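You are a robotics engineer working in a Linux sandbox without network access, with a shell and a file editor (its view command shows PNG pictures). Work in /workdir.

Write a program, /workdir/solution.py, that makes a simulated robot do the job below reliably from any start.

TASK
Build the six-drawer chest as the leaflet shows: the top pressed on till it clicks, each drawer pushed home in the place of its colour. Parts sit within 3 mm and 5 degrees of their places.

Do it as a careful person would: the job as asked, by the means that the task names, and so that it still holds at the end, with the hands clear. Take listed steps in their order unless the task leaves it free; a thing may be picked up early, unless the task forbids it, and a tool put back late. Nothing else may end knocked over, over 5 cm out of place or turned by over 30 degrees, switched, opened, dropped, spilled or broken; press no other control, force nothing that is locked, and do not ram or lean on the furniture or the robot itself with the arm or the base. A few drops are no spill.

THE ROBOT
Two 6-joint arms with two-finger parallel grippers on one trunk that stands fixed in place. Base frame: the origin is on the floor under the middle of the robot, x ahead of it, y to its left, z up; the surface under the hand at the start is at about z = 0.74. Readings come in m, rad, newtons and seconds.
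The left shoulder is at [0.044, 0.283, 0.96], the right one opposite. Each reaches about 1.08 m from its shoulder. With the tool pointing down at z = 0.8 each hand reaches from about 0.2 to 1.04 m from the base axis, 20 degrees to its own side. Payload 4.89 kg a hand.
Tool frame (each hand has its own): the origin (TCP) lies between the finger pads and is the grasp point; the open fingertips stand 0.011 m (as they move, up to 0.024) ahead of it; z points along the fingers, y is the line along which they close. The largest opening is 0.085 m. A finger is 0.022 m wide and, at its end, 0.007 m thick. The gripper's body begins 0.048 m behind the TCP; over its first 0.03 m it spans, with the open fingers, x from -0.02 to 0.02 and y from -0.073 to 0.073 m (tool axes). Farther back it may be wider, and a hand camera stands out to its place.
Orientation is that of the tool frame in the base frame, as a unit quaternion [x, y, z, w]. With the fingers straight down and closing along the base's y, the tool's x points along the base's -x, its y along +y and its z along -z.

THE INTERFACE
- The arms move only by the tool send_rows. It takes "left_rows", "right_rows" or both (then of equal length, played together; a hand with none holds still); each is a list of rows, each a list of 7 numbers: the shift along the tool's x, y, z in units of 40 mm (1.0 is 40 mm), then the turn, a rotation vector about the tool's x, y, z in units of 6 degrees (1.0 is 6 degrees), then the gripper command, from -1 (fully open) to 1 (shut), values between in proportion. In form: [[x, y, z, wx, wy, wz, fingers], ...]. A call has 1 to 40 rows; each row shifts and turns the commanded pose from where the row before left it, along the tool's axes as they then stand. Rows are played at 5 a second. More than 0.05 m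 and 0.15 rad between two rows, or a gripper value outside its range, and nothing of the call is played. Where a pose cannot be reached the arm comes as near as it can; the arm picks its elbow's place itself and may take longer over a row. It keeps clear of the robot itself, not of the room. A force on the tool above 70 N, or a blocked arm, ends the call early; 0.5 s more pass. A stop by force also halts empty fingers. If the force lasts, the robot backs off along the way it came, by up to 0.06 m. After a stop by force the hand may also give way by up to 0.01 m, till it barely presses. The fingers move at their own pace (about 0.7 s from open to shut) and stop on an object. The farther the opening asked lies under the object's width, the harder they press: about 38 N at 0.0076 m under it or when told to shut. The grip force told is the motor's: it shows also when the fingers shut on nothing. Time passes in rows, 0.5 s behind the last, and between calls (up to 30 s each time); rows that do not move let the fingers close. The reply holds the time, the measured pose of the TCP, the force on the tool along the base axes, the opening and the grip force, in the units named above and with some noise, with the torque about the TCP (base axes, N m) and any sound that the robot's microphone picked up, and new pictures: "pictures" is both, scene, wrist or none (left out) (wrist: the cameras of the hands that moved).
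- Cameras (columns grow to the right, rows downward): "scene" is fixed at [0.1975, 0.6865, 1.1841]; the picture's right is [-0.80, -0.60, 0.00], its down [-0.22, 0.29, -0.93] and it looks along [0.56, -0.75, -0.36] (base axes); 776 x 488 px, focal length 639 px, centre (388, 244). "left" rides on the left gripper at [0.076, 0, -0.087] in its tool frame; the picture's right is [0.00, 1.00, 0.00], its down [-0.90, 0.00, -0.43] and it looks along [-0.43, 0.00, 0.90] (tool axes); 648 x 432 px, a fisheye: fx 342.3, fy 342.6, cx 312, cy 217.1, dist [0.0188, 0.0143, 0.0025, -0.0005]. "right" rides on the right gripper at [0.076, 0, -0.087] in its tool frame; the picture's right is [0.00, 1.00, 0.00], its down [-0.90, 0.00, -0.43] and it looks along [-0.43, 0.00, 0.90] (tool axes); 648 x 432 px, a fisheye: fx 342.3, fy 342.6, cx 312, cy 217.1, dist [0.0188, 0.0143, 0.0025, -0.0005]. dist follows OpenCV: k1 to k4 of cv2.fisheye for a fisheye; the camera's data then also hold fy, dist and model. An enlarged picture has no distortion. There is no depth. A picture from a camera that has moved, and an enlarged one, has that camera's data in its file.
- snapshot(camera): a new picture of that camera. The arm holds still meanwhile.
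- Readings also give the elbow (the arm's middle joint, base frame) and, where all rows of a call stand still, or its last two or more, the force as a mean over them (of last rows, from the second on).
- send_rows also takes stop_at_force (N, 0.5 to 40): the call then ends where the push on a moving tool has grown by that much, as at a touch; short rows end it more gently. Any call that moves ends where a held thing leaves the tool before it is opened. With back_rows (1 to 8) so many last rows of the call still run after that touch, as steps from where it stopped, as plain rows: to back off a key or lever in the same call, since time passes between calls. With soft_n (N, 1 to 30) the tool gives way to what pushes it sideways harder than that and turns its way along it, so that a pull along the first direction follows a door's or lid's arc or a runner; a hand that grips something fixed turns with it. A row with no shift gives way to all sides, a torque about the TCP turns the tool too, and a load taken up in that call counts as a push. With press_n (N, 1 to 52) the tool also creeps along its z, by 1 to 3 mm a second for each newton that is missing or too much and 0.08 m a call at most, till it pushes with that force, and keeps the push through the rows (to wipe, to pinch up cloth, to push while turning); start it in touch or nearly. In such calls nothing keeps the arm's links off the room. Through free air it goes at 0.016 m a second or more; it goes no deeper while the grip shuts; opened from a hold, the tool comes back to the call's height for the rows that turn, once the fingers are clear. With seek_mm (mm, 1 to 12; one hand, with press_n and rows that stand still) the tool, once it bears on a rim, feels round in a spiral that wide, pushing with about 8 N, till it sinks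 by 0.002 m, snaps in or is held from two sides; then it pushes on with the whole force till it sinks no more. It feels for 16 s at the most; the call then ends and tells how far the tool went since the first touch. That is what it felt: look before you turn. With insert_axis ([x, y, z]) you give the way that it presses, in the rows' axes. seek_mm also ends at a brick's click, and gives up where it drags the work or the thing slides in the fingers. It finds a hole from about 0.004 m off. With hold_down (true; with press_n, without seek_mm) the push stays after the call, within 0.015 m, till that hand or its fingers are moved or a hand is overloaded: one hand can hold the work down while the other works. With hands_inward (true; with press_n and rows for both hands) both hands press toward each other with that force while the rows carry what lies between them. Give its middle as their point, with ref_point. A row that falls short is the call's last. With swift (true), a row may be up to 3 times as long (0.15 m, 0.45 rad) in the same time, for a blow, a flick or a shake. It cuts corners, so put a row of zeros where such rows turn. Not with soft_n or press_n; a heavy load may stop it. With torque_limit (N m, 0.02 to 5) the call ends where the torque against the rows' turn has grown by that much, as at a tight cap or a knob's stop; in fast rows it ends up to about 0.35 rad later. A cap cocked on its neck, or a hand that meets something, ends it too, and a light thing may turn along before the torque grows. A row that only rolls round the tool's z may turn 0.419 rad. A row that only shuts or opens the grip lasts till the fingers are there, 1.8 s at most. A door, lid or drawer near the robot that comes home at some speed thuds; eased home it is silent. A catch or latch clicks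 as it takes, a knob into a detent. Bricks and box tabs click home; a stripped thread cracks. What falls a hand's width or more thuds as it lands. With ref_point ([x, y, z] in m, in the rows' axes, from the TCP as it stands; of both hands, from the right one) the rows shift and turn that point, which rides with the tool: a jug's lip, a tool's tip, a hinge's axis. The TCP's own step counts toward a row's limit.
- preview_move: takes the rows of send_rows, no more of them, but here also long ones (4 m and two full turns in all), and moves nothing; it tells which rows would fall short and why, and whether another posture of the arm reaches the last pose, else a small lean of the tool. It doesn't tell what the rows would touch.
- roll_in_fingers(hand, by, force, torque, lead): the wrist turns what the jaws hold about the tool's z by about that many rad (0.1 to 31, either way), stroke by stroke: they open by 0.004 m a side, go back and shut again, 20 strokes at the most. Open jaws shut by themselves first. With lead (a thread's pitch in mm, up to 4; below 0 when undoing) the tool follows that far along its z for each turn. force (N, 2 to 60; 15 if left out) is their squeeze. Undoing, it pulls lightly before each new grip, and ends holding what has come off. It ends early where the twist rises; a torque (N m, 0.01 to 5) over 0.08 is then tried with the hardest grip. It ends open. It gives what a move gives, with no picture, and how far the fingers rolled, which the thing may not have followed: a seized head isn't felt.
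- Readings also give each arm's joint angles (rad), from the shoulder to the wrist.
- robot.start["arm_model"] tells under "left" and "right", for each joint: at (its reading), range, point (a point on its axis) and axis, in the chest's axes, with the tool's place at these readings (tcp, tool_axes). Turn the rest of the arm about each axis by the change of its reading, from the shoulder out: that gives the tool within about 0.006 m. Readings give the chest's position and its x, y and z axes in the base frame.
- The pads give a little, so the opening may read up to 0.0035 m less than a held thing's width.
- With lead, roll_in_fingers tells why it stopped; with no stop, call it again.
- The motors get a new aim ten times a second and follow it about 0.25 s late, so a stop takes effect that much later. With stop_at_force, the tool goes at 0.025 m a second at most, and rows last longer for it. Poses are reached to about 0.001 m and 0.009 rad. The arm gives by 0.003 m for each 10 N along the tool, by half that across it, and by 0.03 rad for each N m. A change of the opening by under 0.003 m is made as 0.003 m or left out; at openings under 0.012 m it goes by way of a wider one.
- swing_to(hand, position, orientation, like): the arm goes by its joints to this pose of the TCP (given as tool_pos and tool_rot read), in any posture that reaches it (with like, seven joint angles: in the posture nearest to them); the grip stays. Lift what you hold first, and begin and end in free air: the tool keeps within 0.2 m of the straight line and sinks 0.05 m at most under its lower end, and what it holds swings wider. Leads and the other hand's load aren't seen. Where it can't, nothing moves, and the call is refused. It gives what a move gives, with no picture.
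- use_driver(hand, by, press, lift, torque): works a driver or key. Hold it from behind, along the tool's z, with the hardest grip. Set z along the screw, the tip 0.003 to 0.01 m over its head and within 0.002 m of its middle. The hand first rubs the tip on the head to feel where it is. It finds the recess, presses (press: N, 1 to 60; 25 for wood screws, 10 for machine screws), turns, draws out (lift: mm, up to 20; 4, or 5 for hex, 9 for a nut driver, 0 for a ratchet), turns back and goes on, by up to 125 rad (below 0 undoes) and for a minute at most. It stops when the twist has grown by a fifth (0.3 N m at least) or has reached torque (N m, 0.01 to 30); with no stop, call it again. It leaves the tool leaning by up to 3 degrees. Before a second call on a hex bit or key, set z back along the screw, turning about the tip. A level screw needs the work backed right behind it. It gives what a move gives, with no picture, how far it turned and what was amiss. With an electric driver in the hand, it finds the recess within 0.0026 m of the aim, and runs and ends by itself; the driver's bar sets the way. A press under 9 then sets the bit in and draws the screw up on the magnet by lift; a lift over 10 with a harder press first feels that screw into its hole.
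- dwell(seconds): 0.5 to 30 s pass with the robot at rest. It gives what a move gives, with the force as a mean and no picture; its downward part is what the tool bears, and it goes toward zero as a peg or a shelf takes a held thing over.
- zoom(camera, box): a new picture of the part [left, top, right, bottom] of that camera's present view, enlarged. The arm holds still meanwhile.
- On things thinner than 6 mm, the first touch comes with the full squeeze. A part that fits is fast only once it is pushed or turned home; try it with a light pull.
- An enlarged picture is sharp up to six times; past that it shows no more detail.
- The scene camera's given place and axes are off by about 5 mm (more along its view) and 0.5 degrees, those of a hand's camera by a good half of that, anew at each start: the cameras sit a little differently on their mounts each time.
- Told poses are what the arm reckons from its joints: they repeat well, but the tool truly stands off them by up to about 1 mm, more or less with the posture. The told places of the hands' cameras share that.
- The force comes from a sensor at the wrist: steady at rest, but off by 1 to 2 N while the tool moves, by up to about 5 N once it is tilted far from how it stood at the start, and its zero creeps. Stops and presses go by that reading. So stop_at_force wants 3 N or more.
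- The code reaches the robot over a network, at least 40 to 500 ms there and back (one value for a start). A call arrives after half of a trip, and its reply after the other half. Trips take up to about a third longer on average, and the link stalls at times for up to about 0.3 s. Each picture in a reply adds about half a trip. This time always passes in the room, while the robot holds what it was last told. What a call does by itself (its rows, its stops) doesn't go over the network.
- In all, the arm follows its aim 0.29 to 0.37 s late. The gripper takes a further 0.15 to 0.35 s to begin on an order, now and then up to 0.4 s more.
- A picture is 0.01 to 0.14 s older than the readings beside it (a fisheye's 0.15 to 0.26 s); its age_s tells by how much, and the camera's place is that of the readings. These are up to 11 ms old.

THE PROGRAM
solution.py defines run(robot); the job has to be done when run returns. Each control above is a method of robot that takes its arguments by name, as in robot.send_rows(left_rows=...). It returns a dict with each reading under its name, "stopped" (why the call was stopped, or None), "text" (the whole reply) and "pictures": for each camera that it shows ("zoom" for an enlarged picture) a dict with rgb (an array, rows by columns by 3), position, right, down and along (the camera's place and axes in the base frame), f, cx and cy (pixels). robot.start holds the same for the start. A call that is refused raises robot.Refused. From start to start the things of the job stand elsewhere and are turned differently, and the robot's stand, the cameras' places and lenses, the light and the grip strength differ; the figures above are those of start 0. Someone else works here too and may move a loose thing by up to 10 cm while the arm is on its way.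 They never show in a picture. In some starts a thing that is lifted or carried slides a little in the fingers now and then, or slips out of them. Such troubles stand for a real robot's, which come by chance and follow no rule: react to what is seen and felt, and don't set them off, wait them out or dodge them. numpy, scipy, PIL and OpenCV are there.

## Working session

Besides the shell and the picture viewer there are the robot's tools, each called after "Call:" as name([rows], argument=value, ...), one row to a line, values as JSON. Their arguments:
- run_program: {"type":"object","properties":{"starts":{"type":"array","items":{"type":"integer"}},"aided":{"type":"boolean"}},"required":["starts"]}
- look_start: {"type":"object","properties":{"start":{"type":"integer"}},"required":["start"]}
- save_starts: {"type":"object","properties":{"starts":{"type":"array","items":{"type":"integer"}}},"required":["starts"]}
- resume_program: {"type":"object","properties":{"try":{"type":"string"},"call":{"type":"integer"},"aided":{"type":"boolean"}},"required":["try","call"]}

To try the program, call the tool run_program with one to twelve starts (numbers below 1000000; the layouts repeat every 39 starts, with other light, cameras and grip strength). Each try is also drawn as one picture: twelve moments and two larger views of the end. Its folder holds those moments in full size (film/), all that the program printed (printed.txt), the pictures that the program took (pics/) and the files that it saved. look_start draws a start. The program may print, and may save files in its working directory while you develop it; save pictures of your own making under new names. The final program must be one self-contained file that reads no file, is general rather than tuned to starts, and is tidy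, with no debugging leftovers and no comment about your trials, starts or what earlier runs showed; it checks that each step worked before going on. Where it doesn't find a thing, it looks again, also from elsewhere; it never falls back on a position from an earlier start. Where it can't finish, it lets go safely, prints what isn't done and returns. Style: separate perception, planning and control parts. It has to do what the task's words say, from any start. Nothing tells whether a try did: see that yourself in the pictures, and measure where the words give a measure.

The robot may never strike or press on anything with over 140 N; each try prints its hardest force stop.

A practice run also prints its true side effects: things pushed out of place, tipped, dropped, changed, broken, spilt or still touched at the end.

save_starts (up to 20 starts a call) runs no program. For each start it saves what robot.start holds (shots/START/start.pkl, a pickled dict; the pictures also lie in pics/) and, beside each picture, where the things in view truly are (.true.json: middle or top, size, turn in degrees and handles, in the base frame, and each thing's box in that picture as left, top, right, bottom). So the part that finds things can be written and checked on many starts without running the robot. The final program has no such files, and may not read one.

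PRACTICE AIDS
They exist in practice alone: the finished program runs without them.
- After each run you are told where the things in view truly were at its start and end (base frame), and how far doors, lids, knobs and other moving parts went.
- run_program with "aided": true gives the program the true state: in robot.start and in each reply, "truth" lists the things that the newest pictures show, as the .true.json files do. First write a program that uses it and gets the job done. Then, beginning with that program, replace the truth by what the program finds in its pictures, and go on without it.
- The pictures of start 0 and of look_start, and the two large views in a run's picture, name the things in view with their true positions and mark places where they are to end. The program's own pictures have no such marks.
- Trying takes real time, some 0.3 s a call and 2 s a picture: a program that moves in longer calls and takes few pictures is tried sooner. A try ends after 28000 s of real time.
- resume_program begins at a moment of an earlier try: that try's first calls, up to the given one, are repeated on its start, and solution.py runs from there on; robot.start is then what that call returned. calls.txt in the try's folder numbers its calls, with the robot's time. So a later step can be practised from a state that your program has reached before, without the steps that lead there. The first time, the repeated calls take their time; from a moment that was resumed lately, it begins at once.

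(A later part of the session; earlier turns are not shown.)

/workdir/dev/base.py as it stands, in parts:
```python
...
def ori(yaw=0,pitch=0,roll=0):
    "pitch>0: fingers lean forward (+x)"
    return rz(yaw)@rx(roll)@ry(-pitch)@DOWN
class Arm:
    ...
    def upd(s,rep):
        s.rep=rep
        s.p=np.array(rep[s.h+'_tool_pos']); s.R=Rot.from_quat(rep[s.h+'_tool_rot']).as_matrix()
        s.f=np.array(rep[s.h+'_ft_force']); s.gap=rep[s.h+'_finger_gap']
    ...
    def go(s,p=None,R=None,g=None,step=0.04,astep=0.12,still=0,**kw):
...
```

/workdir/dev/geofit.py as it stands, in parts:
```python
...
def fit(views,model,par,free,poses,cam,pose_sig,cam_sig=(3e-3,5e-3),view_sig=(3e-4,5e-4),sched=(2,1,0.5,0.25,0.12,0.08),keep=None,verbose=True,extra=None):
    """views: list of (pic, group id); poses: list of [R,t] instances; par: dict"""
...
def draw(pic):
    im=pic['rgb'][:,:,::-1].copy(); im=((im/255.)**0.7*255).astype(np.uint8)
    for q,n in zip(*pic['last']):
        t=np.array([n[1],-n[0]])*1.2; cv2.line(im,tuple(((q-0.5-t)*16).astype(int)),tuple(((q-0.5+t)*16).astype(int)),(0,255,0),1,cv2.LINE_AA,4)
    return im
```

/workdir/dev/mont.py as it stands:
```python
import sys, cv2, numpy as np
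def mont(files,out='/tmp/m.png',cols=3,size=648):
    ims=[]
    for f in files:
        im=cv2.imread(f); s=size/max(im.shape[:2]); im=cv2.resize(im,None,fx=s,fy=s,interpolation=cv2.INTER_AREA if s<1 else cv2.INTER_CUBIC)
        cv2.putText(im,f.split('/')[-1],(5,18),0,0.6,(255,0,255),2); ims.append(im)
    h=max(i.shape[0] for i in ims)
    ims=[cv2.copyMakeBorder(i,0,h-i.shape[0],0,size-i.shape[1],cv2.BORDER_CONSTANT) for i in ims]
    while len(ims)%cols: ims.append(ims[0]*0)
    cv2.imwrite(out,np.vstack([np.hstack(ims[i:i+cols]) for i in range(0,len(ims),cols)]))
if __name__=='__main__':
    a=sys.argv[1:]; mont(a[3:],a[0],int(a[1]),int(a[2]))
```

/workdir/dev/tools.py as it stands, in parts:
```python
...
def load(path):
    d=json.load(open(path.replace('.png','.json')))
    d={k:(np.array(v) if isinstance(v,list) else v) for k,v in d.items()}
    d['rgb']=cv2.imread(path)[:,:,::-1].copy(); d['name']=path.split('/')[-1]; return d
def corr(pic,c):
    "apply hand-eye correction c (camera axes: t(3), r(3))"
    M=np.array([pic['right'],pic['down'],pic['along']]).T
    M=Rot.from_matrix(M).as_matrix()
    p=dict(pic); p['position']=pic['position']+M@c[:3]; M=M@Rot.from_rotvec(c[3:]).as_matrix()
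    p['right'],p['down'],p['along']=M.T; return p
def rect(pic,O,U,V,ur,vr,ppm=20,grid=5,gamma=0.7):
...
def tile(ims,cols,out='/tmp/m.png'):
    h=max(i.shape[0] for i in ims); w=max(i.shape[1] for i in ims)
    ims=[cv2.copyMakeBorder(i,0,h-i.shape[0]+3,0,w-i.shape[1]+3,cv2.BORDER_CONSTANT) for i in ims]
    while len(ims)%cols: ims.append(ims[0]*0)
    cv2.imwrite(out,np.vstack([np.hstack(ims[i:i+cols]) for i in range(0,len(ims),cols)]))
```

View /tmp/m.png

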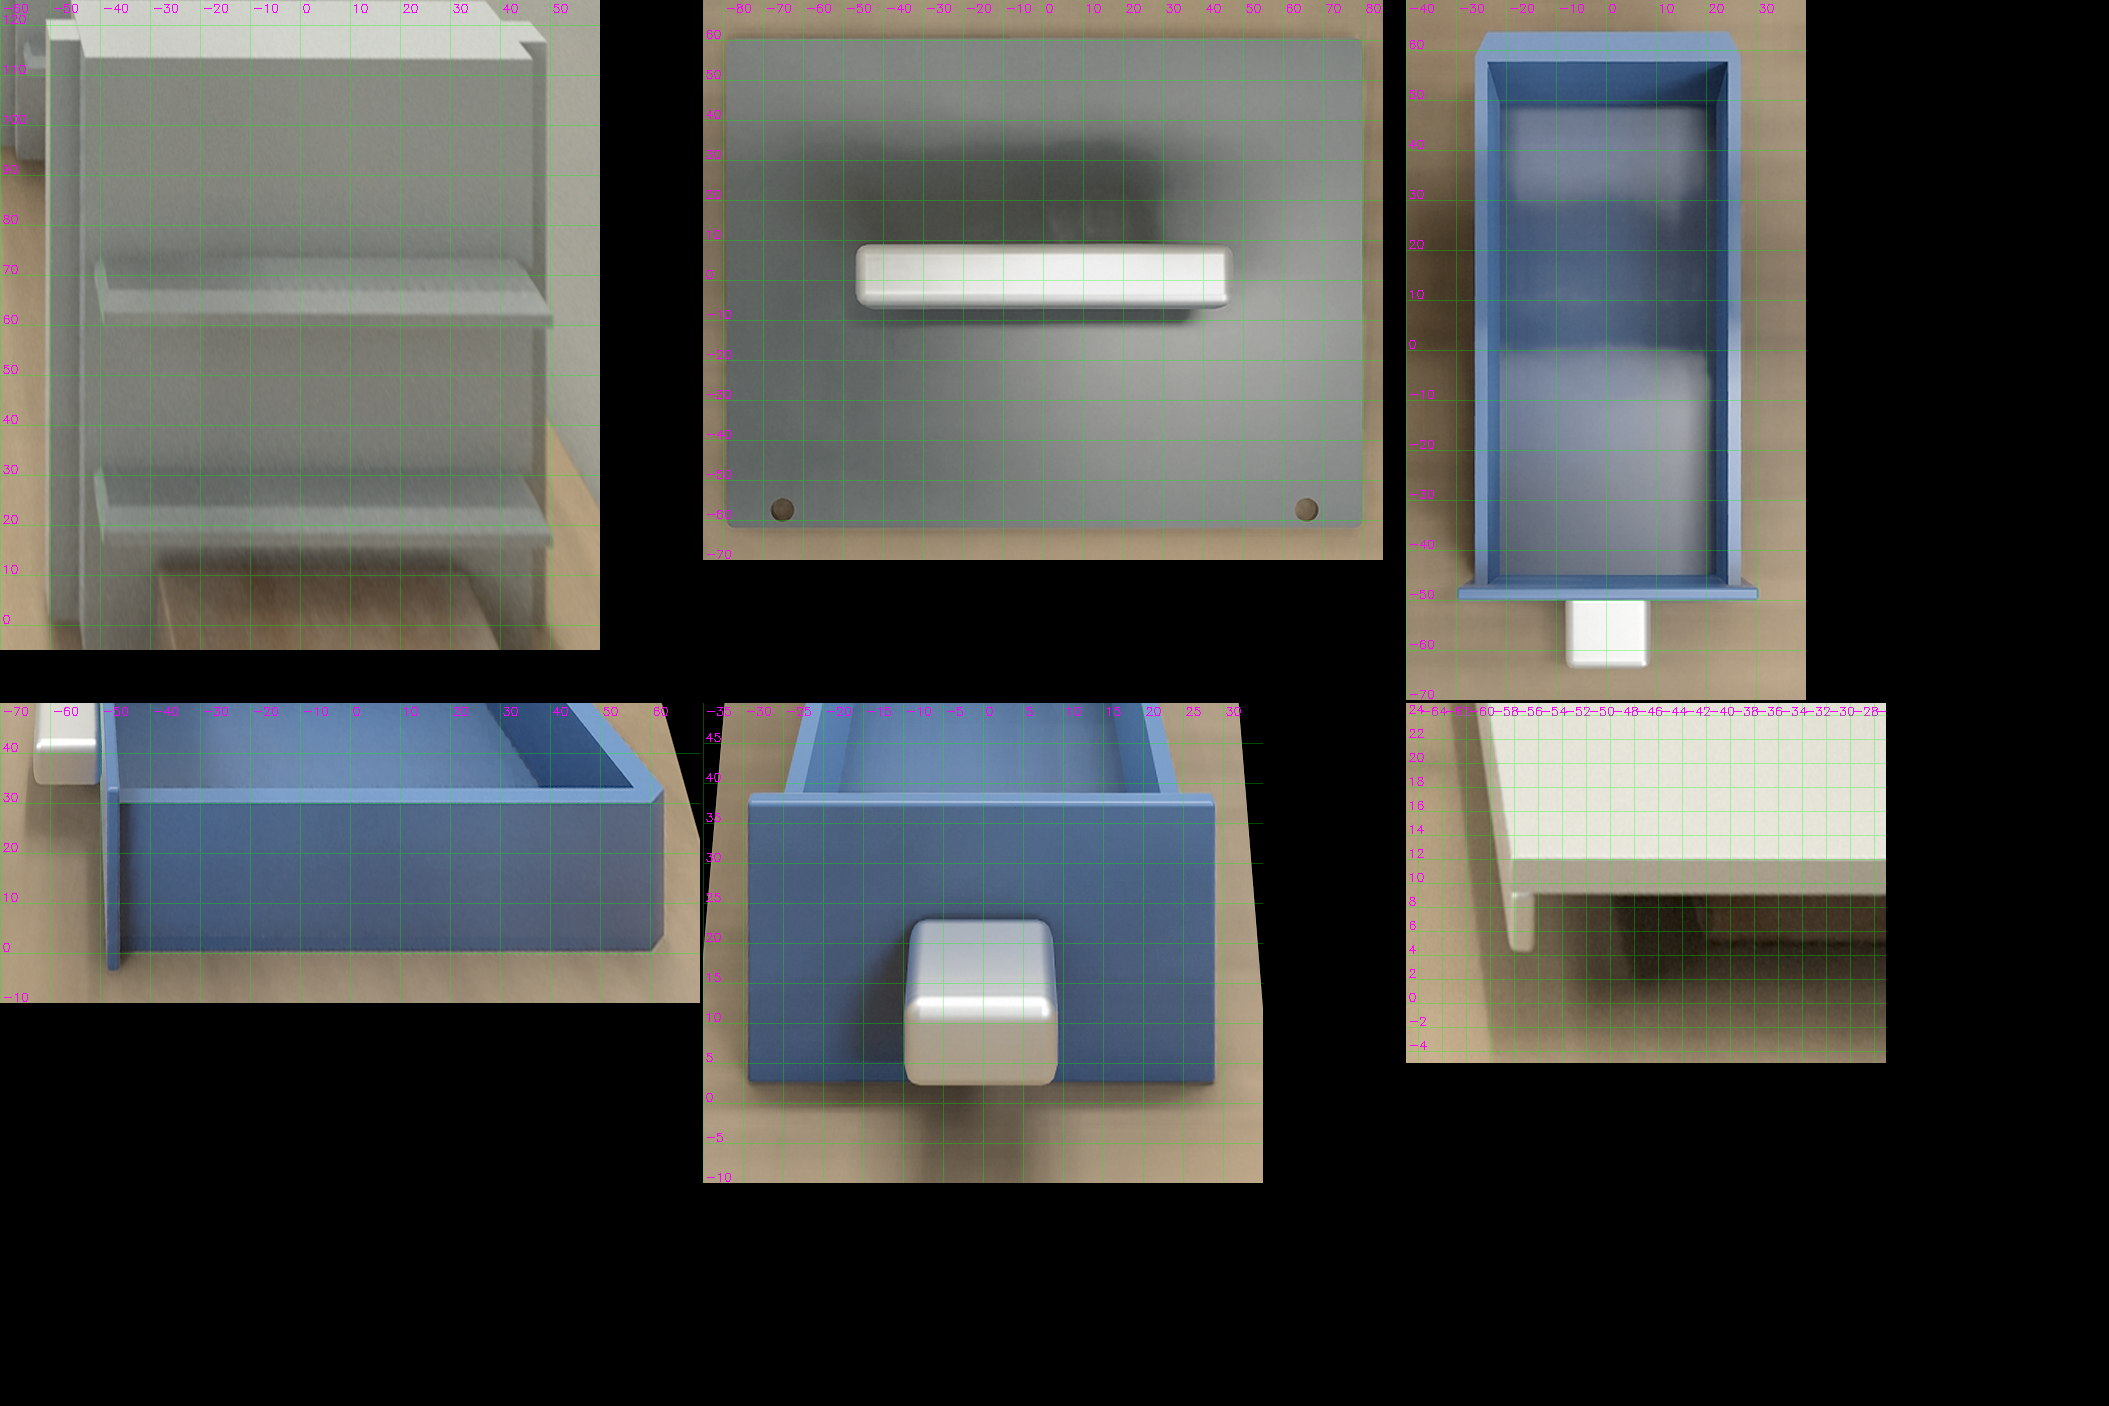

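```bash
cd /workdir; cat > dev/g_parts.py <<'EOF'
import sys; sys.path.insert(0,'/workdir/dev')
from geofit import *
P='/workdir/runs/004_start0/pics/'
camR=np.array([ 8.00e-05, -2.16e-03, -2.17e-03,  3.30e-04, -3.07e-03, -4.15e-03])
def V(G): return [(load(P+f'{n:03d}_zoom.png'),g) for g in G for n in G[g]]
flat=[3e-3,3e-3,1e-6,1e-6,1e-6,3e-3]
def upright(p):
    globals().update(p)
    B=[[(b0,b1),(-t,t),(0,H)],[(-L,L),(-tt,tt),(0,Ht)]]
    B=[[(b0,b1),(-t,t),(0,H)],[(-L,b0),(-tt,tt),(0,Ht)],[(b1,L),(-tt,tt),(0,Ht)]]
    for s in (-1,1):
        B+=[[(r0,r1),(s*t,s*rw),(z0,z1)],[(r0,r1),(s*t,s*rw),(z2,z3)]]
    return B
par=dict(b0=-44,b1=45,t=4.5,tt=1.5,L=50,H=118,Ht=118.,r0=-40,r1=45,rw=9.5,z0=33,z1=36,z2=75,z3=78)
views=V({0:[74,75,76,77],1:[82,83,84,85],2:[90,91,92,93]})
poses=[[np.eye(3),np.array([0.85,y,0.752])] for y in (0.09,0.152,0.214)]
camL,_=fit([v for v in views if v[0]['f']<1400],upright,par,[],poses,np.zeros(6),[1e-3,1e-3,1e-6,1e-3,1e-6,1e-3],sched=(3,2,1.5,1,0.7,0.5),keep=lambda P,T,p:(P[:,2]>80)|(T[:,2]>0),verbose=False)
camL,_=fit(views,upright,par,[k for k in par if k not in ('H',)],poses,camL,[1e-3,1e-3,1e-6,1e-2,1e-6,1e-2],sched=(1.5,1,1,0.7,0.7,0.5,0.35,0.25,0.2,0.12),cam_sig=(2e-3,3e-3))
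ims=[draw(views[i][0]) for i in (2,5,9)]
def shelf(p):
    globals().update(p)
    return [[(-L,L),(-w,w),(-t,0)],[(-L,-L+lt),(-w,w),(-lh,-t)]]
par=dict(L=57,w=27.5,t=3,lt=2,lh=8)
views=V({0:[98,99,100],1:[105,106,107],2:[112,113,114]})
poses=[[np.eye(3),np.array([0.672,0.31,0.767])]]
kp=lambda P,T,p:~((P[:,0]>52)&(abs(P[:,1])>24))
fit(views,shelf,par,[],poses,camL,[3e-3,3e-3,3e-3,1e-6,1e-6,3e-3],sched=(2,1,0.7,0.5),cam_sig=(1e-3,1e-3),keep=kp,verbose=False)
fit(views,shelf,par,list(par),poses,camL,[3e-3,3e-3,3e-3,1e-6,1e-6,3e-3],sched=(1,0.7,0.5,0.35,0.25,0.2,0.12),cam_sig=(1e-3,1e-3),keep=kp)
def drawer(p):
    globals().update(p)
    B=[[(0,L),(-w,w),(0,fl)],[(L-bw,L),(-w,w),(fl,h)],[(-ft,0),(-fw,fw),(f0,f1)],[(-kl,-ft),(-kw,kw),(k0,k1)]]
    for s in (-1,1): B+=[[(0,L-bw),(s*(w-wt),s*w),(fl,h)]]
    return B
par=dict(L=111,w=26.5,fl=2.5,bw=6,h=31,ft=2.5,fw=30,f0=0,f1=36,kl=17,kw=8,k0=13,k1=23,wt=2.5)
views=V({0:[52,53,54],1:[58,59,60],2:[65,66,67]})
poses=[[np.eye(3),np.array([0.679-0.0475,-0.2206,0.752])]]
kp=lambda P,T,p:~((P[:,0]>p['L']-5)&(abs(P[:,1])>23))
fit(views,drawer,par,[],poses,camR,flat,sched=(2,1,0.7),cam_sig=(3e-4,2e-4),keep=kp,verbose=False)
fit(views,drawer,par,list(par),poses,camR,[3e-3,3e-3,1e-6,1e-6,1e-2,3e-3],sched=(1.5,1,0.7,0.5,0.35,0.25,0.2,0.12),cam_sig=(3e-4,2e-4),keep=kp)
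ims+=[draw(views[i][0]) for i in (4,6)]
def top(p):
    globals().update(p)
    return [[(-bx,bx),(-by,by),(0,t)],[(hx-hw,hx+hw),(-hl,hl),(h0,h1)]]
par=dict(bx=61.4,by=80,t=4,hx=0,hw=6,hl=40,h0=26,h1=36)
views=V({0:[40,41],1:[46,47]})
poses=[[np.eye(3),np.array([0.661,-0.0706,0.752])]]
fit(views,top,par,list(par),poses,camR,flat,sched=(2,1.5,1,0.7,0.5,0.35,0.25,0.2),cam_sig=(3e-4,2e-4))
ims+=[draw(views[i][0]) for i in (2,)]
tile(ims,3)
EOF
time python3 dev/g_parts.py | grep -v matched
```

```text
b0=-44.29(0.07) b1=44.39(0.09) t=4.45(0.01) tt=1.58(0.01) L=50.41(0.08) Ht=117.52(0.08) r0=-43.02(0.09) r1=41.81(0.15) rw=9.94(0.02) z0=35.86(0.14) z1=36.06(0.12) z2=77.35(0.08) z3=78.10(0.07)
pose [849.78  89.18 752.  ] [ 0.06 -0.    0.03]
pose [849.79 151.55 752.  ] [ 0.02 -0.   -0.05]
pose [849.83 214.19 752.  ] [ 0.07 -0.   -0.01]
cam array([-0.00127,  0.00207, -0.00208, -0.00113, -0.00058,  0.0017 ]) [0.38 0.28 0.41] [0.035 0.048 0.05 ]
view 0 [ 0.05 -0.11 -0.12] [ 0.002 -0.025  0.015]
view 1 [-0.05 -0.02 -0.02] [ 0.015  0.029 -0.003]
view 2 [-0.01  0.13  0.13] [-0.017 -0.003 -0.012]
L=57.60(0.25) w=27.77(0.12) t=2.96(0.07) lt=1.91(0.21) lh=7.76(0.10)
pose [672.09 309.98 766.66] [-0.    0.   -0.05]
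cam array([-0.00108,  0.0019 , -0.002  , -0.00107, -0.00052,  0.00203]) [0.4  0.39 0.97] [0.038 0.048 0.044]
view 0 [-0.03 -0.05  0.04] [ 0.003 -0.    -0.007]
view 1 [ 0.06 -0.08  0.02] [0.006 0.004 0.01 ]
view 2 [-0.02  0.12 -0.05] [-0.008 -0.002  0.002]
L=113.44(0.18) w=26.91(0.04) fl=2.90(0.11) bw=6.02(0.07) h=29.82(0.10) ft=2.54(0.12) fw=29.45(0.08) f0=-0.76(0.21) f1=35.61(0.15) kl=16.64(0.10) kw=8.87(0.06) k0=12.98(0.16) k1=20.64(0.15) wt=2.56(0.03)
pose [ 630.89 -220.79  752.  ] [-0.   -0.01  0.01]
cam array([-3.00e-05, -2.10e-03, -2.19e-03,  3.10e-04, -3.11e-03, -4.15e-03]) [0.23 0.2  0.3 ] [0.011 0.011 0.011]
view 0 [-0.28  0.32  0.38] [-0.012 -0.015 -0.013]
view 1 [ 0.13 -0.21 -0.25] [ 0.012  0.011 -0.001]
view 2 [ 0.03 -0.05 -0.15] [-0.007 -0.009  0.016]
bx=61.42(0.12) by=79.77(0.16) t=3.00(0.28) hx=-1.44(0.09) hw=6.65(0.05) hl=39.80(0.18) h0=25.74(0.46) h1=34.16(0.36)
pose [661.04 -70.26 752.  ] [-0.   -0.   -0.01]
cam array([ 0.00023, -0.00187, -0.00219,  0.00028, -0.00304, -0.00414]) [0.24 0.23 0.3 ] [0.011 0.011 0.011]
view 0 [-0.08  0.21  0.07] [-0.013 -0.003  0.001]
view 1 [ 0.23  0.08 -0.09] [-0.005  0.013  0.004]
real	0m6.706s
user	0m9.633s
sys	0m0.311s
```

View /tmp/m.png

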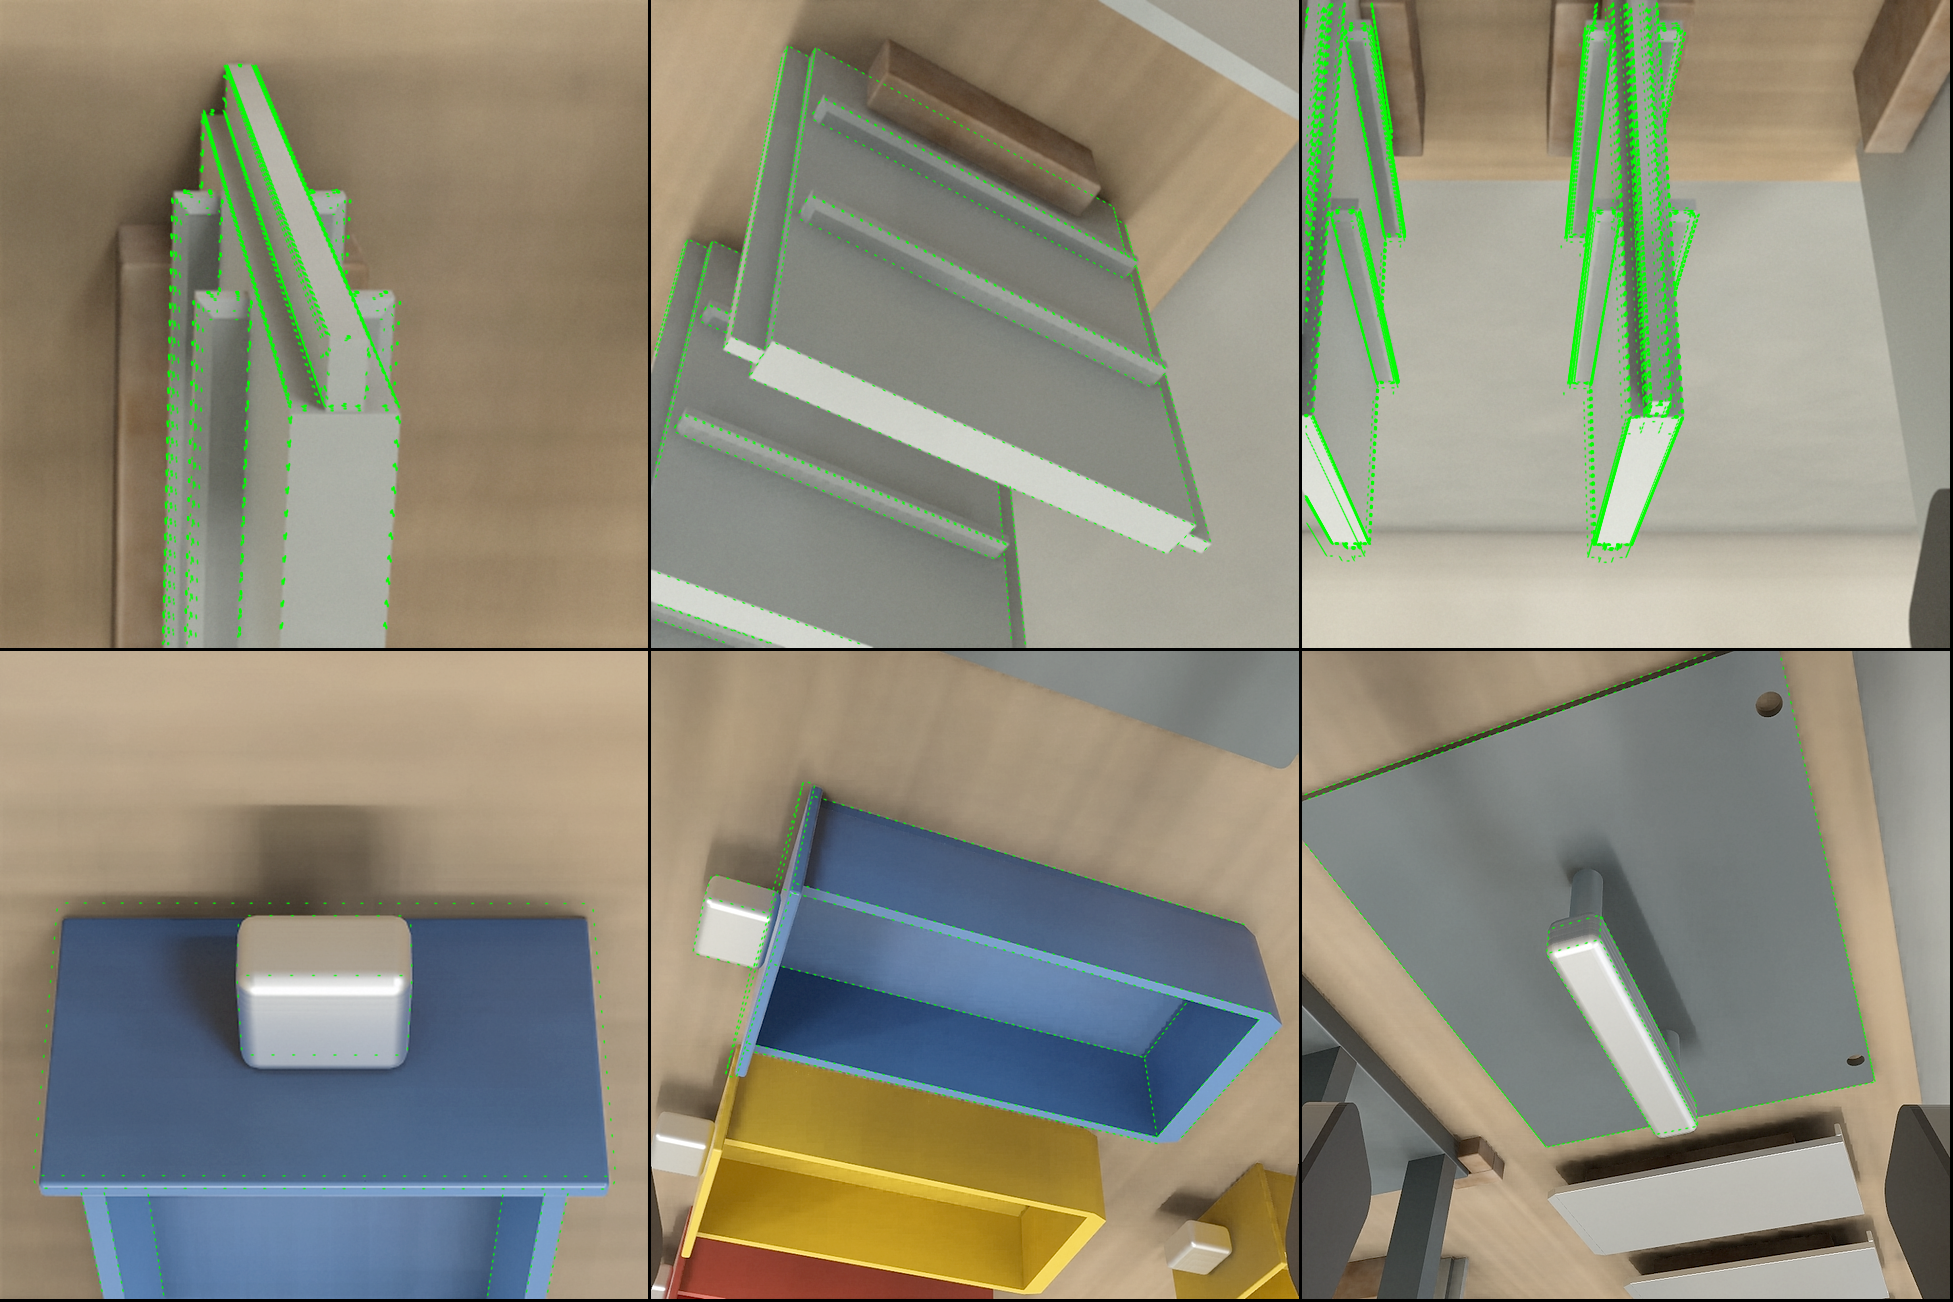

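```bash
cd /workdir; cat > dev/g_parts2.py <<'EOF'
import sys; sys.path.insert(0,'/workdir/dev')
from geofit import *
P='/workdir/runs/004_start0/pics/'
camR=np.array([ 8.00e-05, -2.16e-03, -2.17e-03,  3.30e-04, -3.07e-03, -4.15e-03])
camL=np.array([-0.00127,  0.00207, -0.00208, -0.00113, -0.00058,  0.0017 ])
def V(G): return [(load(P+f'{n:03d}_zoom.png'),g) for g in G for n in G[g]]
flat=[3e-3,3e-3,1e-6,1e-6,1e-6,3e-3]
def upright(p):
    globals().update(p)
    B=[[(b0,b1),(-t,t),(0,H)],[(-L,b0),(-tt,tt),(0,Ht)],[(b1,L),(-tt,tt),(0,Ht)]]
    for s in (-1,1):
        B+=[[(r0,r1),(s*t,s*rw),(z0,z1)],[(r0,r1),(s*t,s*rw),(z2,z3)]]
    return B
par=dict(b0=-44,b1=44,t=4.5,tt=1.5,L=50,H=118,Ht=118.,r0=-42,r1=42,rw=9.5,z0=33,z1=37,z2=74,z3=78)
views=V({0:[74,75,76,77],1:[82,83,84,85],2:[90,91,92,93]})
poses=[[np.eye(3),np.array([0.85,y,0.752])] for y in (0.0893,0.1516,0.214)]
camL,_=fit(views,upright,par,[k for k in par if k not in ('H','L','Ht')],poses,camL,[1e-3,1e-3,1e-3,1e-2,1e-6,1e-2],sched=(0.5,0.5,0.35,0.25,0.2,0.12),cam_sig=(2e-3,3e-3))
ims=[]
ims.append(rect(corr(load(P+'091_zoom.png'),camL),[0.85-0.042,0.214,0.752],[0,1,0],[0,0,1],(-15,15),(60,90),ppm=16,grid=2))
ims.append(rect(corr(load(P+'083_zoom.png'),camL),[0.85,0.214+0.0095,0.752],[1,0,0],[0,0,1],(-50,-10),(60,90),ppm=16,grid=2))
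ims.append(rect(corr(load(P+'083_zoom.png'),camL),[0.85,0.214+0.0095,0.752],[1,0,0],[0,0,1],(10,50),(20,50),ppm=16,grid=2))
def drawer(p):
    globals().update(p)
    B=[[(0,L),(-w,w),(0,fl)],[(L-bw,L),(-w,w),(fl,h)],[(-ft,0),(-fw,fw),(f0,f1)],[(-kl,-ft),(-kw,kw),(k0,k1)]]
    for s in (-1,1): B+=[[(0,L-bw),(s*(w-wt),s*w),(fl,h)]]
    return B
par=dict(L=111.5,w=26.9,fl=2.9,bw=6,h=30,ft=2.2,fw=30,f0=0,f1=36,kl=18.5,kw=9,k0=13,k1=23,wt=2.5)
views=V({0:[52,53,54],1:[58,59,60],2:[65,66,67]})
poses=[[np.eye(3),np.array([0.6328,-0.2207,0.752])]]
kp=lambda P,T,p:~((P[:,0]>p['L']-5)&(abs(P[:,1])>23))
fit(views,drawer,par,list(par),poses,camR,[3e-3,3e-3,1e-6,1e-6,1e-6,3e-3],sched=(0.5,0.5,0.35,0.25,0.2,0.12),cam_sig=(3e-4,2e-4),keep=kp)
ims+=[cv2.resize(draw(views[i][0]),(480,480)) for i in (4,7)]
ims.append(rect(corr(load(P+'041_zoom.png'),camR),[0.661,-0.0703,0.755],[0,1,0],[1,0,0],(52,84),(-66,-46),ppm=16,grid=2))
tile(ims,3)
import g_frame as g
G={0:[4,5,6,7,8,9],1:[13,14,15,16,17,18],2:[21,22,24,25,26,27],3:[30,31,32,33,34,35]}
par=dict(bx=61.2,by=79.7,bz=10,H=130,sp=65.9,pw=4.5,gw=2.1,mw=2.9,md=2,f0=-61.4,f1=-52.7,f2=-51.9,f3=-45.9,r3=42.9,r2=48.9,r1=49.8,r0=52.5,c0=48.4,c1=52.7,c2=56.8,c3=61.4,cy=75.9,co=80,ci=70.4)
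poses=[[np.eye(3),np.array([0.8162,-0.0706,0.752])]]
fit(V(G),g.frame,par,[k for k in par if k not in('H','bz')],poses,camR,[1e-3,1e-3,1e-3,1e-6,1e-6,1e-3],sched=(0.35,0.25,0.2,0.12,0.08,0.08))
EOF
time python3 dev/g_parts2.py | grep -v -e matched -e view
```

```text
b0=-43.93(0.03) b1=44.08(0.07) t=4.42(0.01) tt=1.58(0.01) r0=-42.70(0.06) r1=41.60(0.15) rw=9.83(0.02) z0=34.04(0.12) z1=36.38(0.10) z2=77.58(0.07) z3=78.20(0.06)
pose [849.91  89.61 751.69] [-0.07 -0.    0.09]
pose [849.92 151.72 751.66] [-0.03 -0.   -0.04]
pose [849.9  214.2  751.85] [ 0.17 -0.   -0.01]
cam array([-0.00138,  0.00268, -0.00038,  0.00111,  0.00011,  0.00225]) [0.39 0.4  0.41] [0.04  0.05  0.054]
L=112.02(0.17) w=26.91(0.04) fl=2.95(0.10) bw=6.02(0.07) h=29.88(0.09) ft=2.42(0.04) fw=29.64(0.06) f0=0.45(0.16) f1=35.76(0.12) kl=18.20(0.08) kw=8.85(0.05) k0=13.11(0.15) k1=20.81(0.13) wt=2.56(0.03)
pose [ 632.31 -220.93  752.  ] [-0.   -0.   -0.01]
cam array([-0.00015, -0.00202, -0.00222,  0.00037, -0.00309, -0.00413]) [0.23 0.2  0.3 ] [0.011 0.011 0.011]
bx=61.10(0.05) by=79.50(0.04) sp=65.79(0.03) pw=4.51(0.01) gw=2.04(0.01) mw=2.92(0.02) md=2.02(0.05) f0=-61.33(0.05) f1=-52.67(0.09) f2=-51.91(0.11) f3=-45.85(0.05) r3=42.83(0.07) r2=48.82(0.09) r1=49.71(0.10) r0=52.33(0.08) c0=48.32(0.07) c1=52.57(0.12) c2=56.64(0.10) c3=61.32(0.09) cy=75.72(0.07) co=79.75(0.04) ci=70.26(0.05)
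pose [816.2  -70.62 752.68] [ 0.   -0.   -0.04]
cam array([ 0.00021, -0.00156, -0.00324,  0.00059, -0.00357, -0.0036 ]) [0.32 0.41 0.47] [0.019 0.032 0.034]
real	0m11.246s
user	0m12.831s
sys	0m0.846s
```

View /tmp/m.png

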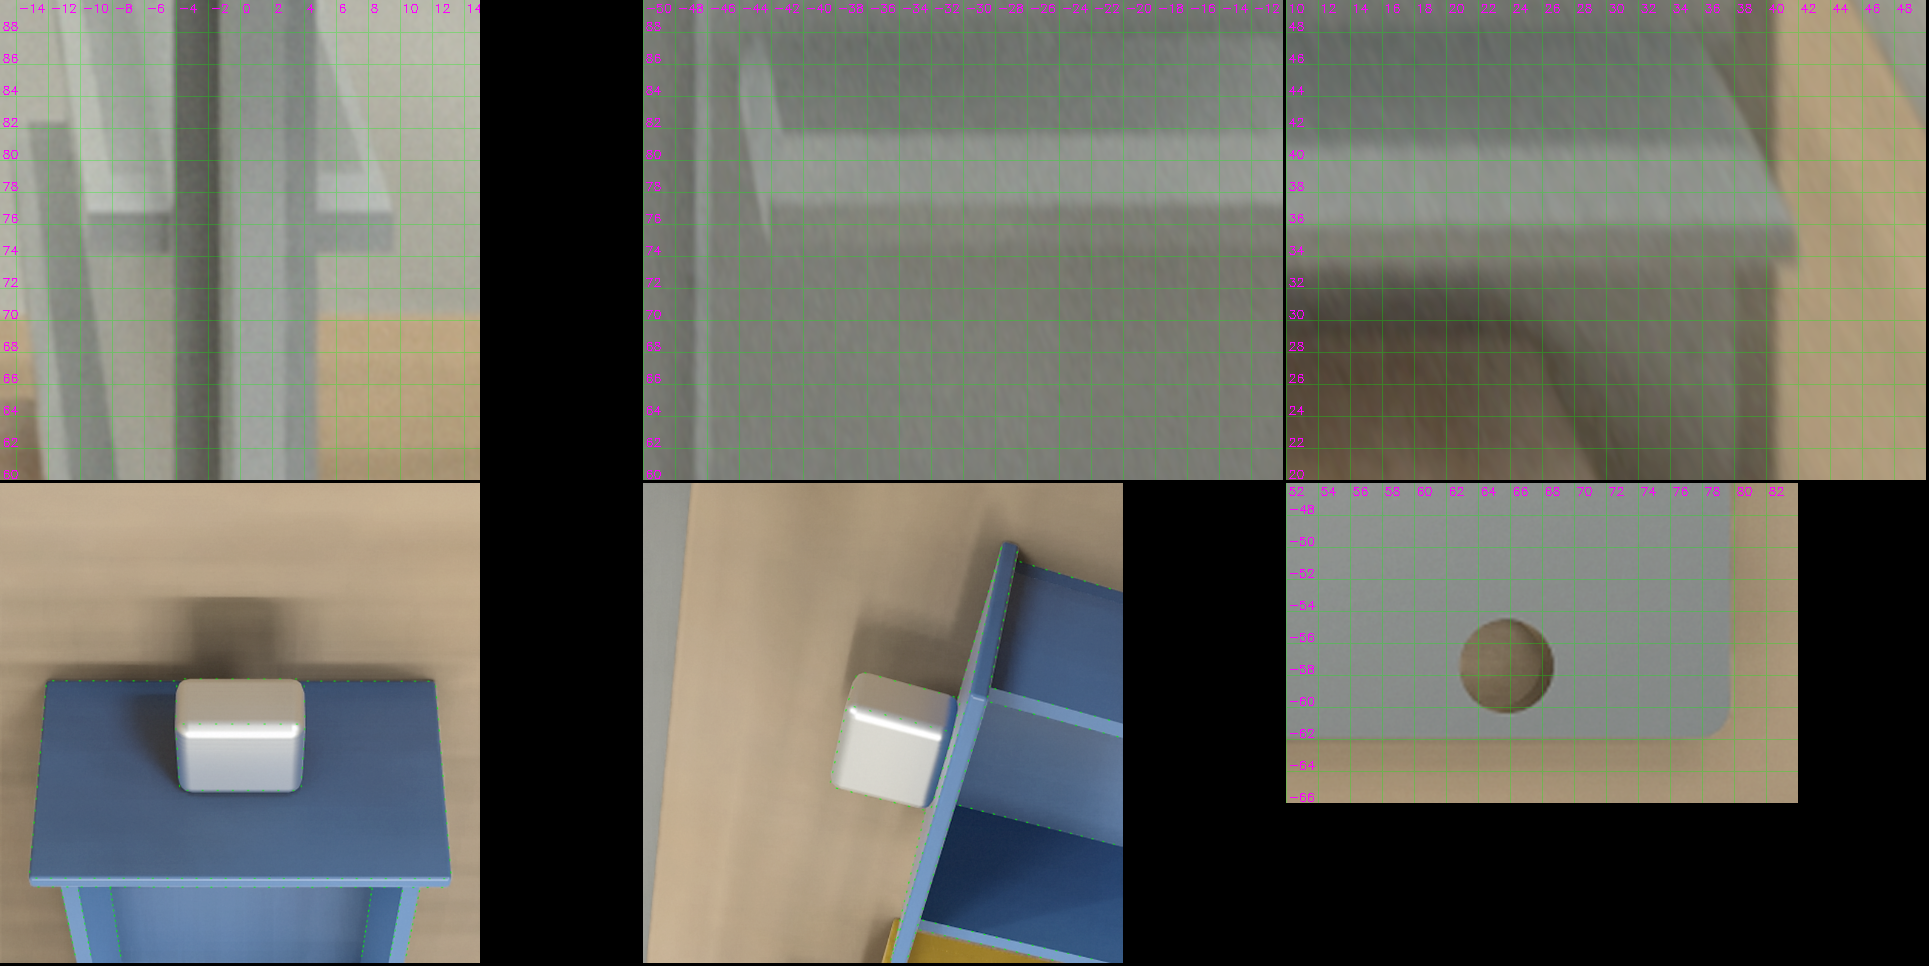

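```bash
cd /workdir
cat > /tmp/reach.py <<'EOF'
import sys; sys.path.insert(0,'/workdir/dev')
from base import *
def ik(hand,p,R):
    s=1 if hand=='left' else -1
    W=np.array(p)-0.242*R[:,2]-[0.06,0.42*s,0.96]
    a=np.arctan2(W[1],W[0])+s*np.arcsin(0.134/np.hypot(*W[:2]))
    e=np.array([np.cos(a),np.sin(a),0]); n=np.array([-e[1],e[0],0])
    u=np.cross(R[:,2],n); u/=np.linalg.norm(u)
    w=W-0.1*u; d=np.hypot(w@e,w[2])
    return d
for F in ((.816,-.02),(.816,-.07),(.816,-.12),(.816,-.17),(.866,-.02),(.866,-.07),(.866,-.12),(.866,-.17)):
    print(F)
    zt=0.882+0.118+0.008-0.012
    for name,p,yaw in (('upR',(F[0]-0.0015,F[1]-0.066,zt),0),('upM',(F[0]-0.0015,F[1],zt),0),('upL',(F[0]-0.0015,F[1]+0.066,zt),0),('back',(F[0]+0.0546,F[1],zt),90),('rack1',(F[0]+0.034,F[1]+0.16,0.9),0),('rack3',(F[0]+0.034,F[1]+0.284,0.9),0),('top',(F[0],F[1],0.93),90)):
        print('  %6s'%name,' L',' '.join('%.3f'%ik('left',p,ori(-yaw,t)) for t in (0,15,30,45,60)),'  R',' '.join('%.3f'%ik('right',p,ori(yaw,t)) for t in (0,15,30,45,60)))
EOF
python3 /tmp/reach.py
```

```text
(0.816, -0.02)
     upR  L 0.846 0.789 0.738 0.699 0.679   R 0.766 0.704 0.647 0.602 0.577
     upM  L 0.812 0.753 0.700 0.659 0.637   R 0.794 0.733 0.679 0.636 0.613
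     upL  L 0.782 0.721 0.666 0.622 0.599   R 0.825 0.767 0.715 0.674 0.653
    back  L 0.859 0.827 0.796 0.769 0.747   R 0.841 0.812 0.783 0.758 0.737
   rack1  L 0.750 0.687 0.634 0.596 0.580   R 0.878 0.825 0.780 0.749 0.738
   rack3  L 0.717 0.652 0.596 0.555 0.536   R 0.954 0.905 0.863 0.835 0.826
     top  L 0.793 0.760 0.730 0.704 0.685   R 0.774 0.744 0.715 0.691 0.673
(0.816, -0.07)
     upR  L 0.873 0.818 0.769 0.732 0.713   R 0.749 0.684 0.626 0.580 0.553
     upM  L 0.837 0.780 0.729 0.689 0.669   R 0.773 0.710 0.654 0.610 0.586
     upL  L 0.805 0.745 0.691 0.650 0.627   R 0.801 0.741 0.687 0.645 0.623
    back  L 0.883 0.848 0.815 0.785 0.762   R 0.821 0.795 0.770 0.747 0.729
   rack1  L 0.767 0.706 0.654 0.618 0.603   R 0.850 0.795 0.749 0.717 0.705
   rack3  L 0.728 0.664 0.609 0.569 0.551   R 0.922 0.871 0.828 0.799 0.790
     top  L 0.819 0.783 0.750 0.722 0.703   R 0.753 0.725 0.700 0.679 0.663
(0.816, -0.12)
     upR  L 0.902 0.849 0.802 0.766 0.748   R 0.733 0.668 0.608 0.560 0.532
     upM  L 0.864 0.809 0.759 0.721 0.702   R 0.754 0.690 0.632 0.587 0.560
     upL  L 0.829 0.771 0.719 0.679 0.658   R 0.779 0.717 0.662 0.618 0.594
    back  L 0.908 0.871 0.836 0.805 0.781   R 0.804 0.781 0.759 0.740 0.724
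   rack1  L 0.788 0.728 0.677 0.642 0.628   R 0.825 0.768 0.720 0.686 0.674
   rack3  L 0.742 0.679 0.625 0.586 0.570   R 0.892 0.839 0.795 0.765 0.755
     top  L 0.846 0.808 0.773 0.743 0.724   R 0.734 0.710 0.688 0.670 0.658
(0.816, -0.17)
     upR  L 0.933 0.882 0.836 0.802 0.785   R 0.721 0.654 0.593 0.543 0.514
     upM  L 0.893 0.839 0.791 0.755 0.737   R 0.738 0.673 0.613 0.566 0.538
     upL  L 0.855 0.799 0.749 0.711 0.691   R 0.760 0.696 0.639 0.594 0.568
    back  L 0.936 0.896 0.859 0.826 0.804   R 0.788 0.769 0.751 0.735 0.724
   rack1  L 0.810 0.752 0.703 0.669 0.656   R 0.801 0.742 0.693 0.658 0.645
   rack3  L 0.759 0.697 0.644 0.607 0.591   R 0.863 0.809 0.763 0.732 0.721
     top  L 0.876 0.835 0.798 0.767 0.748   R 0.717 0.697 0.679 0.665 0.657
(0.866, -0.02)
     upR  L 0.886 0.828 0.777 0.738 0.718   R 0.810 0.747 0.690 0.646 0.621
     upM  L 0.854 0.794 0.741 0.700 0.678   R 0.836 0.775 0.720 0.678 0.655
     upL  L 0.825 0.763 0.708 0.665 0.641   R 0.866 0.807 0.754 0.714 0.693
    back  L 0.901 0.871 0.842 0.816 0.795   R 0.884 0.856 0.829 0.805 0.785
   rack1  L 0.796 0.734 0.680 0.642 0.626   R 0.919 0.865 0.819 0.787 0.776
   rack3  L 0.766 0.701 0.645 0.604 0.586   R 0.992 0.941 0.899 0.870 0.861
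     top  L 0.836 0.804 0.775 0.751 0.733   R 0.818 0.789 0.762 0.739 0.722
(0.866, -0.07)
     upR  L 0.912 0.856 0.807 0.769 0.750   R 0.793 0.728 0.670 0.625 0.599
     upM  L 0.878 0.820 0.768 0.728 0.708   R 0.816 0.753 0.697 0.653 0.629
     upL  L 0.846 0.786 0.732 0.691 0.668   R 0.843 0.782 0.728 0.687 0.664
    back  L 0.924 0.891 0.859 0.831 0.809   R 0.865 0.840 0.816 0.795 0.777
   rack1  L 0.813 0.752 0.700 0.663 0.648   R 0.892 0.836 0.789 0.757 0.745
   rack3  L 0.776 0.712 0.657 0.617 0.600   R 0.961 0.909 0.866 0.836 0.826
     top  L 0.860 0.826 0.795 0.768 0.750   R 0.797 0.771 0.748 0.728 0.713
(0.866, -0.12)
     upR  L 0.940 0.886 0.838 0.802 0.784   R 0.778 0.713 0.653 0.606 0.579
     upM  L 0.903 0.847 0.797 0.759 0.739   R 0.798 0.734 0.676 0.631 0.606
     upL  L 0.870 0.811 0.759 0.719 0.698   R 0.822 0.760 0.704 0.661 0.637
    back  L 0.949 0.913 0.879 0.850 0.828   R 0.848 0.827 0.806 0.788 0.773
   rack1  L 0.832 0.772 0.722 0.686 0.672   R 0.868 0.810 0.762 0.728 0.715
   rack3  L 0.789 0.726 0.672 0.634 0.617   R 0.932 0.879 0.834 0.803 0.792
     top  L 0.887 0.850 0.816 0.788 0.770   R 0.779 0.757 0.736 0.719 0.708
(0.866, -0.17)
     upR  L 0.970 0.918 0.871 0.836 0.819   R 0.767 0.700 0.639 0.591 0.562
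     upM  L 0.931 0.877 0.828 0.791 0.773   R 0.783 0.717 0.658 0.612 0.585
     upL  L 0.895 0.838 0.787 0.749 0.729   R 0.804 0.740 0.683 0.638 0.613
    back  L 0.975 0.937 0.902 0.870 0.849   R 0.834 0.816 0.799 0.784 0.773
   rack1  L 0.854 0.795 0.746 0.712 0.698   R 0.845 0.786 0.736 0.701 0.687
   rack3  L 0.805 0.743 0.690 0.653 0.637   R 0.905 0.850 0.803 0.771 0.760
     top  L 0.915 0.876 0.840 0.811 0.793   R 0.763 0.745 0.728 0.714 0.707
```

```bash
cd /workdir; cat > dev/e3.py <<'EOF'
def run(robot):
    L=Arm(robot,'left'); R=Arm(robot,'right')
    L.go([0.5,0.45,1.15])
    R.go([0.80,-0.14,1.03],ori(0,40),still=3)
    def show(tag,rep):
        R.upd(rep); print(tag,((R.p-p0)*1000).round(1),np.degrees(Rot.from_matrix(R.R@R0.T).as_rotvec()).round(2),rep['right_joint angles'],R.f,round(rep['time'],2))
    p0=R.p.copy(); R0=R.R.copy()
    for i in range(3): show('zero',robot.send_rows(right_rows=[[0,0,0,0,0,0,-1]]*2,pictures='none'))
    show('dwell',robot.dwell(seconds=2))
    for ax in (1,0,2):
        for sg in (1,-1):
            for i in range(5):
                d=np.zeros(3); d[ax]=sg*0.0003
                show(f'ax{ax} {sg}',robot.send_rows(right_rows=[[*map(float,R0.T@d/0.04),0,0,0,-1]],pictures='none'))
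    for sg in (1,-1):
        for i in range(4):
            d=np.array([0,0,sg*0.15/6])
            show(f'yaw {sg}',robot.send_rows(right_rows=[[0,0,0,*map(float,R0.T@d),-1]],pictures='none'))
    for i in range(3):
        for sg in (1,-1):
            d=np.array([0,0,sg*0.02])
            show(f'big {sg}',robot.send_rows(right_rows=[[*map(float,R0.T@d/0.04),0,0,0,-1]],pictures='none'))
    rep=robot.send_rows(right_rows=[[0,0,0,0,0,0,1]],pictures='wrist'); print(rep['text']); print(list(rep))
    for g in (0.8,0.5,0,-0.5):
        rep=robot.send_rows(right_rows=[[0,0,0,0,0,0,g]],pictures='wrist'); print(g,rep['right_finger_gap'],rep['time'])
    print(robot.preview_move(right_rows=[[0,0,10,0,0,0,-1]])['text'])
EOF
cat dev/base.py dev/e3.py > solution.py
```

```text
(no output)
```

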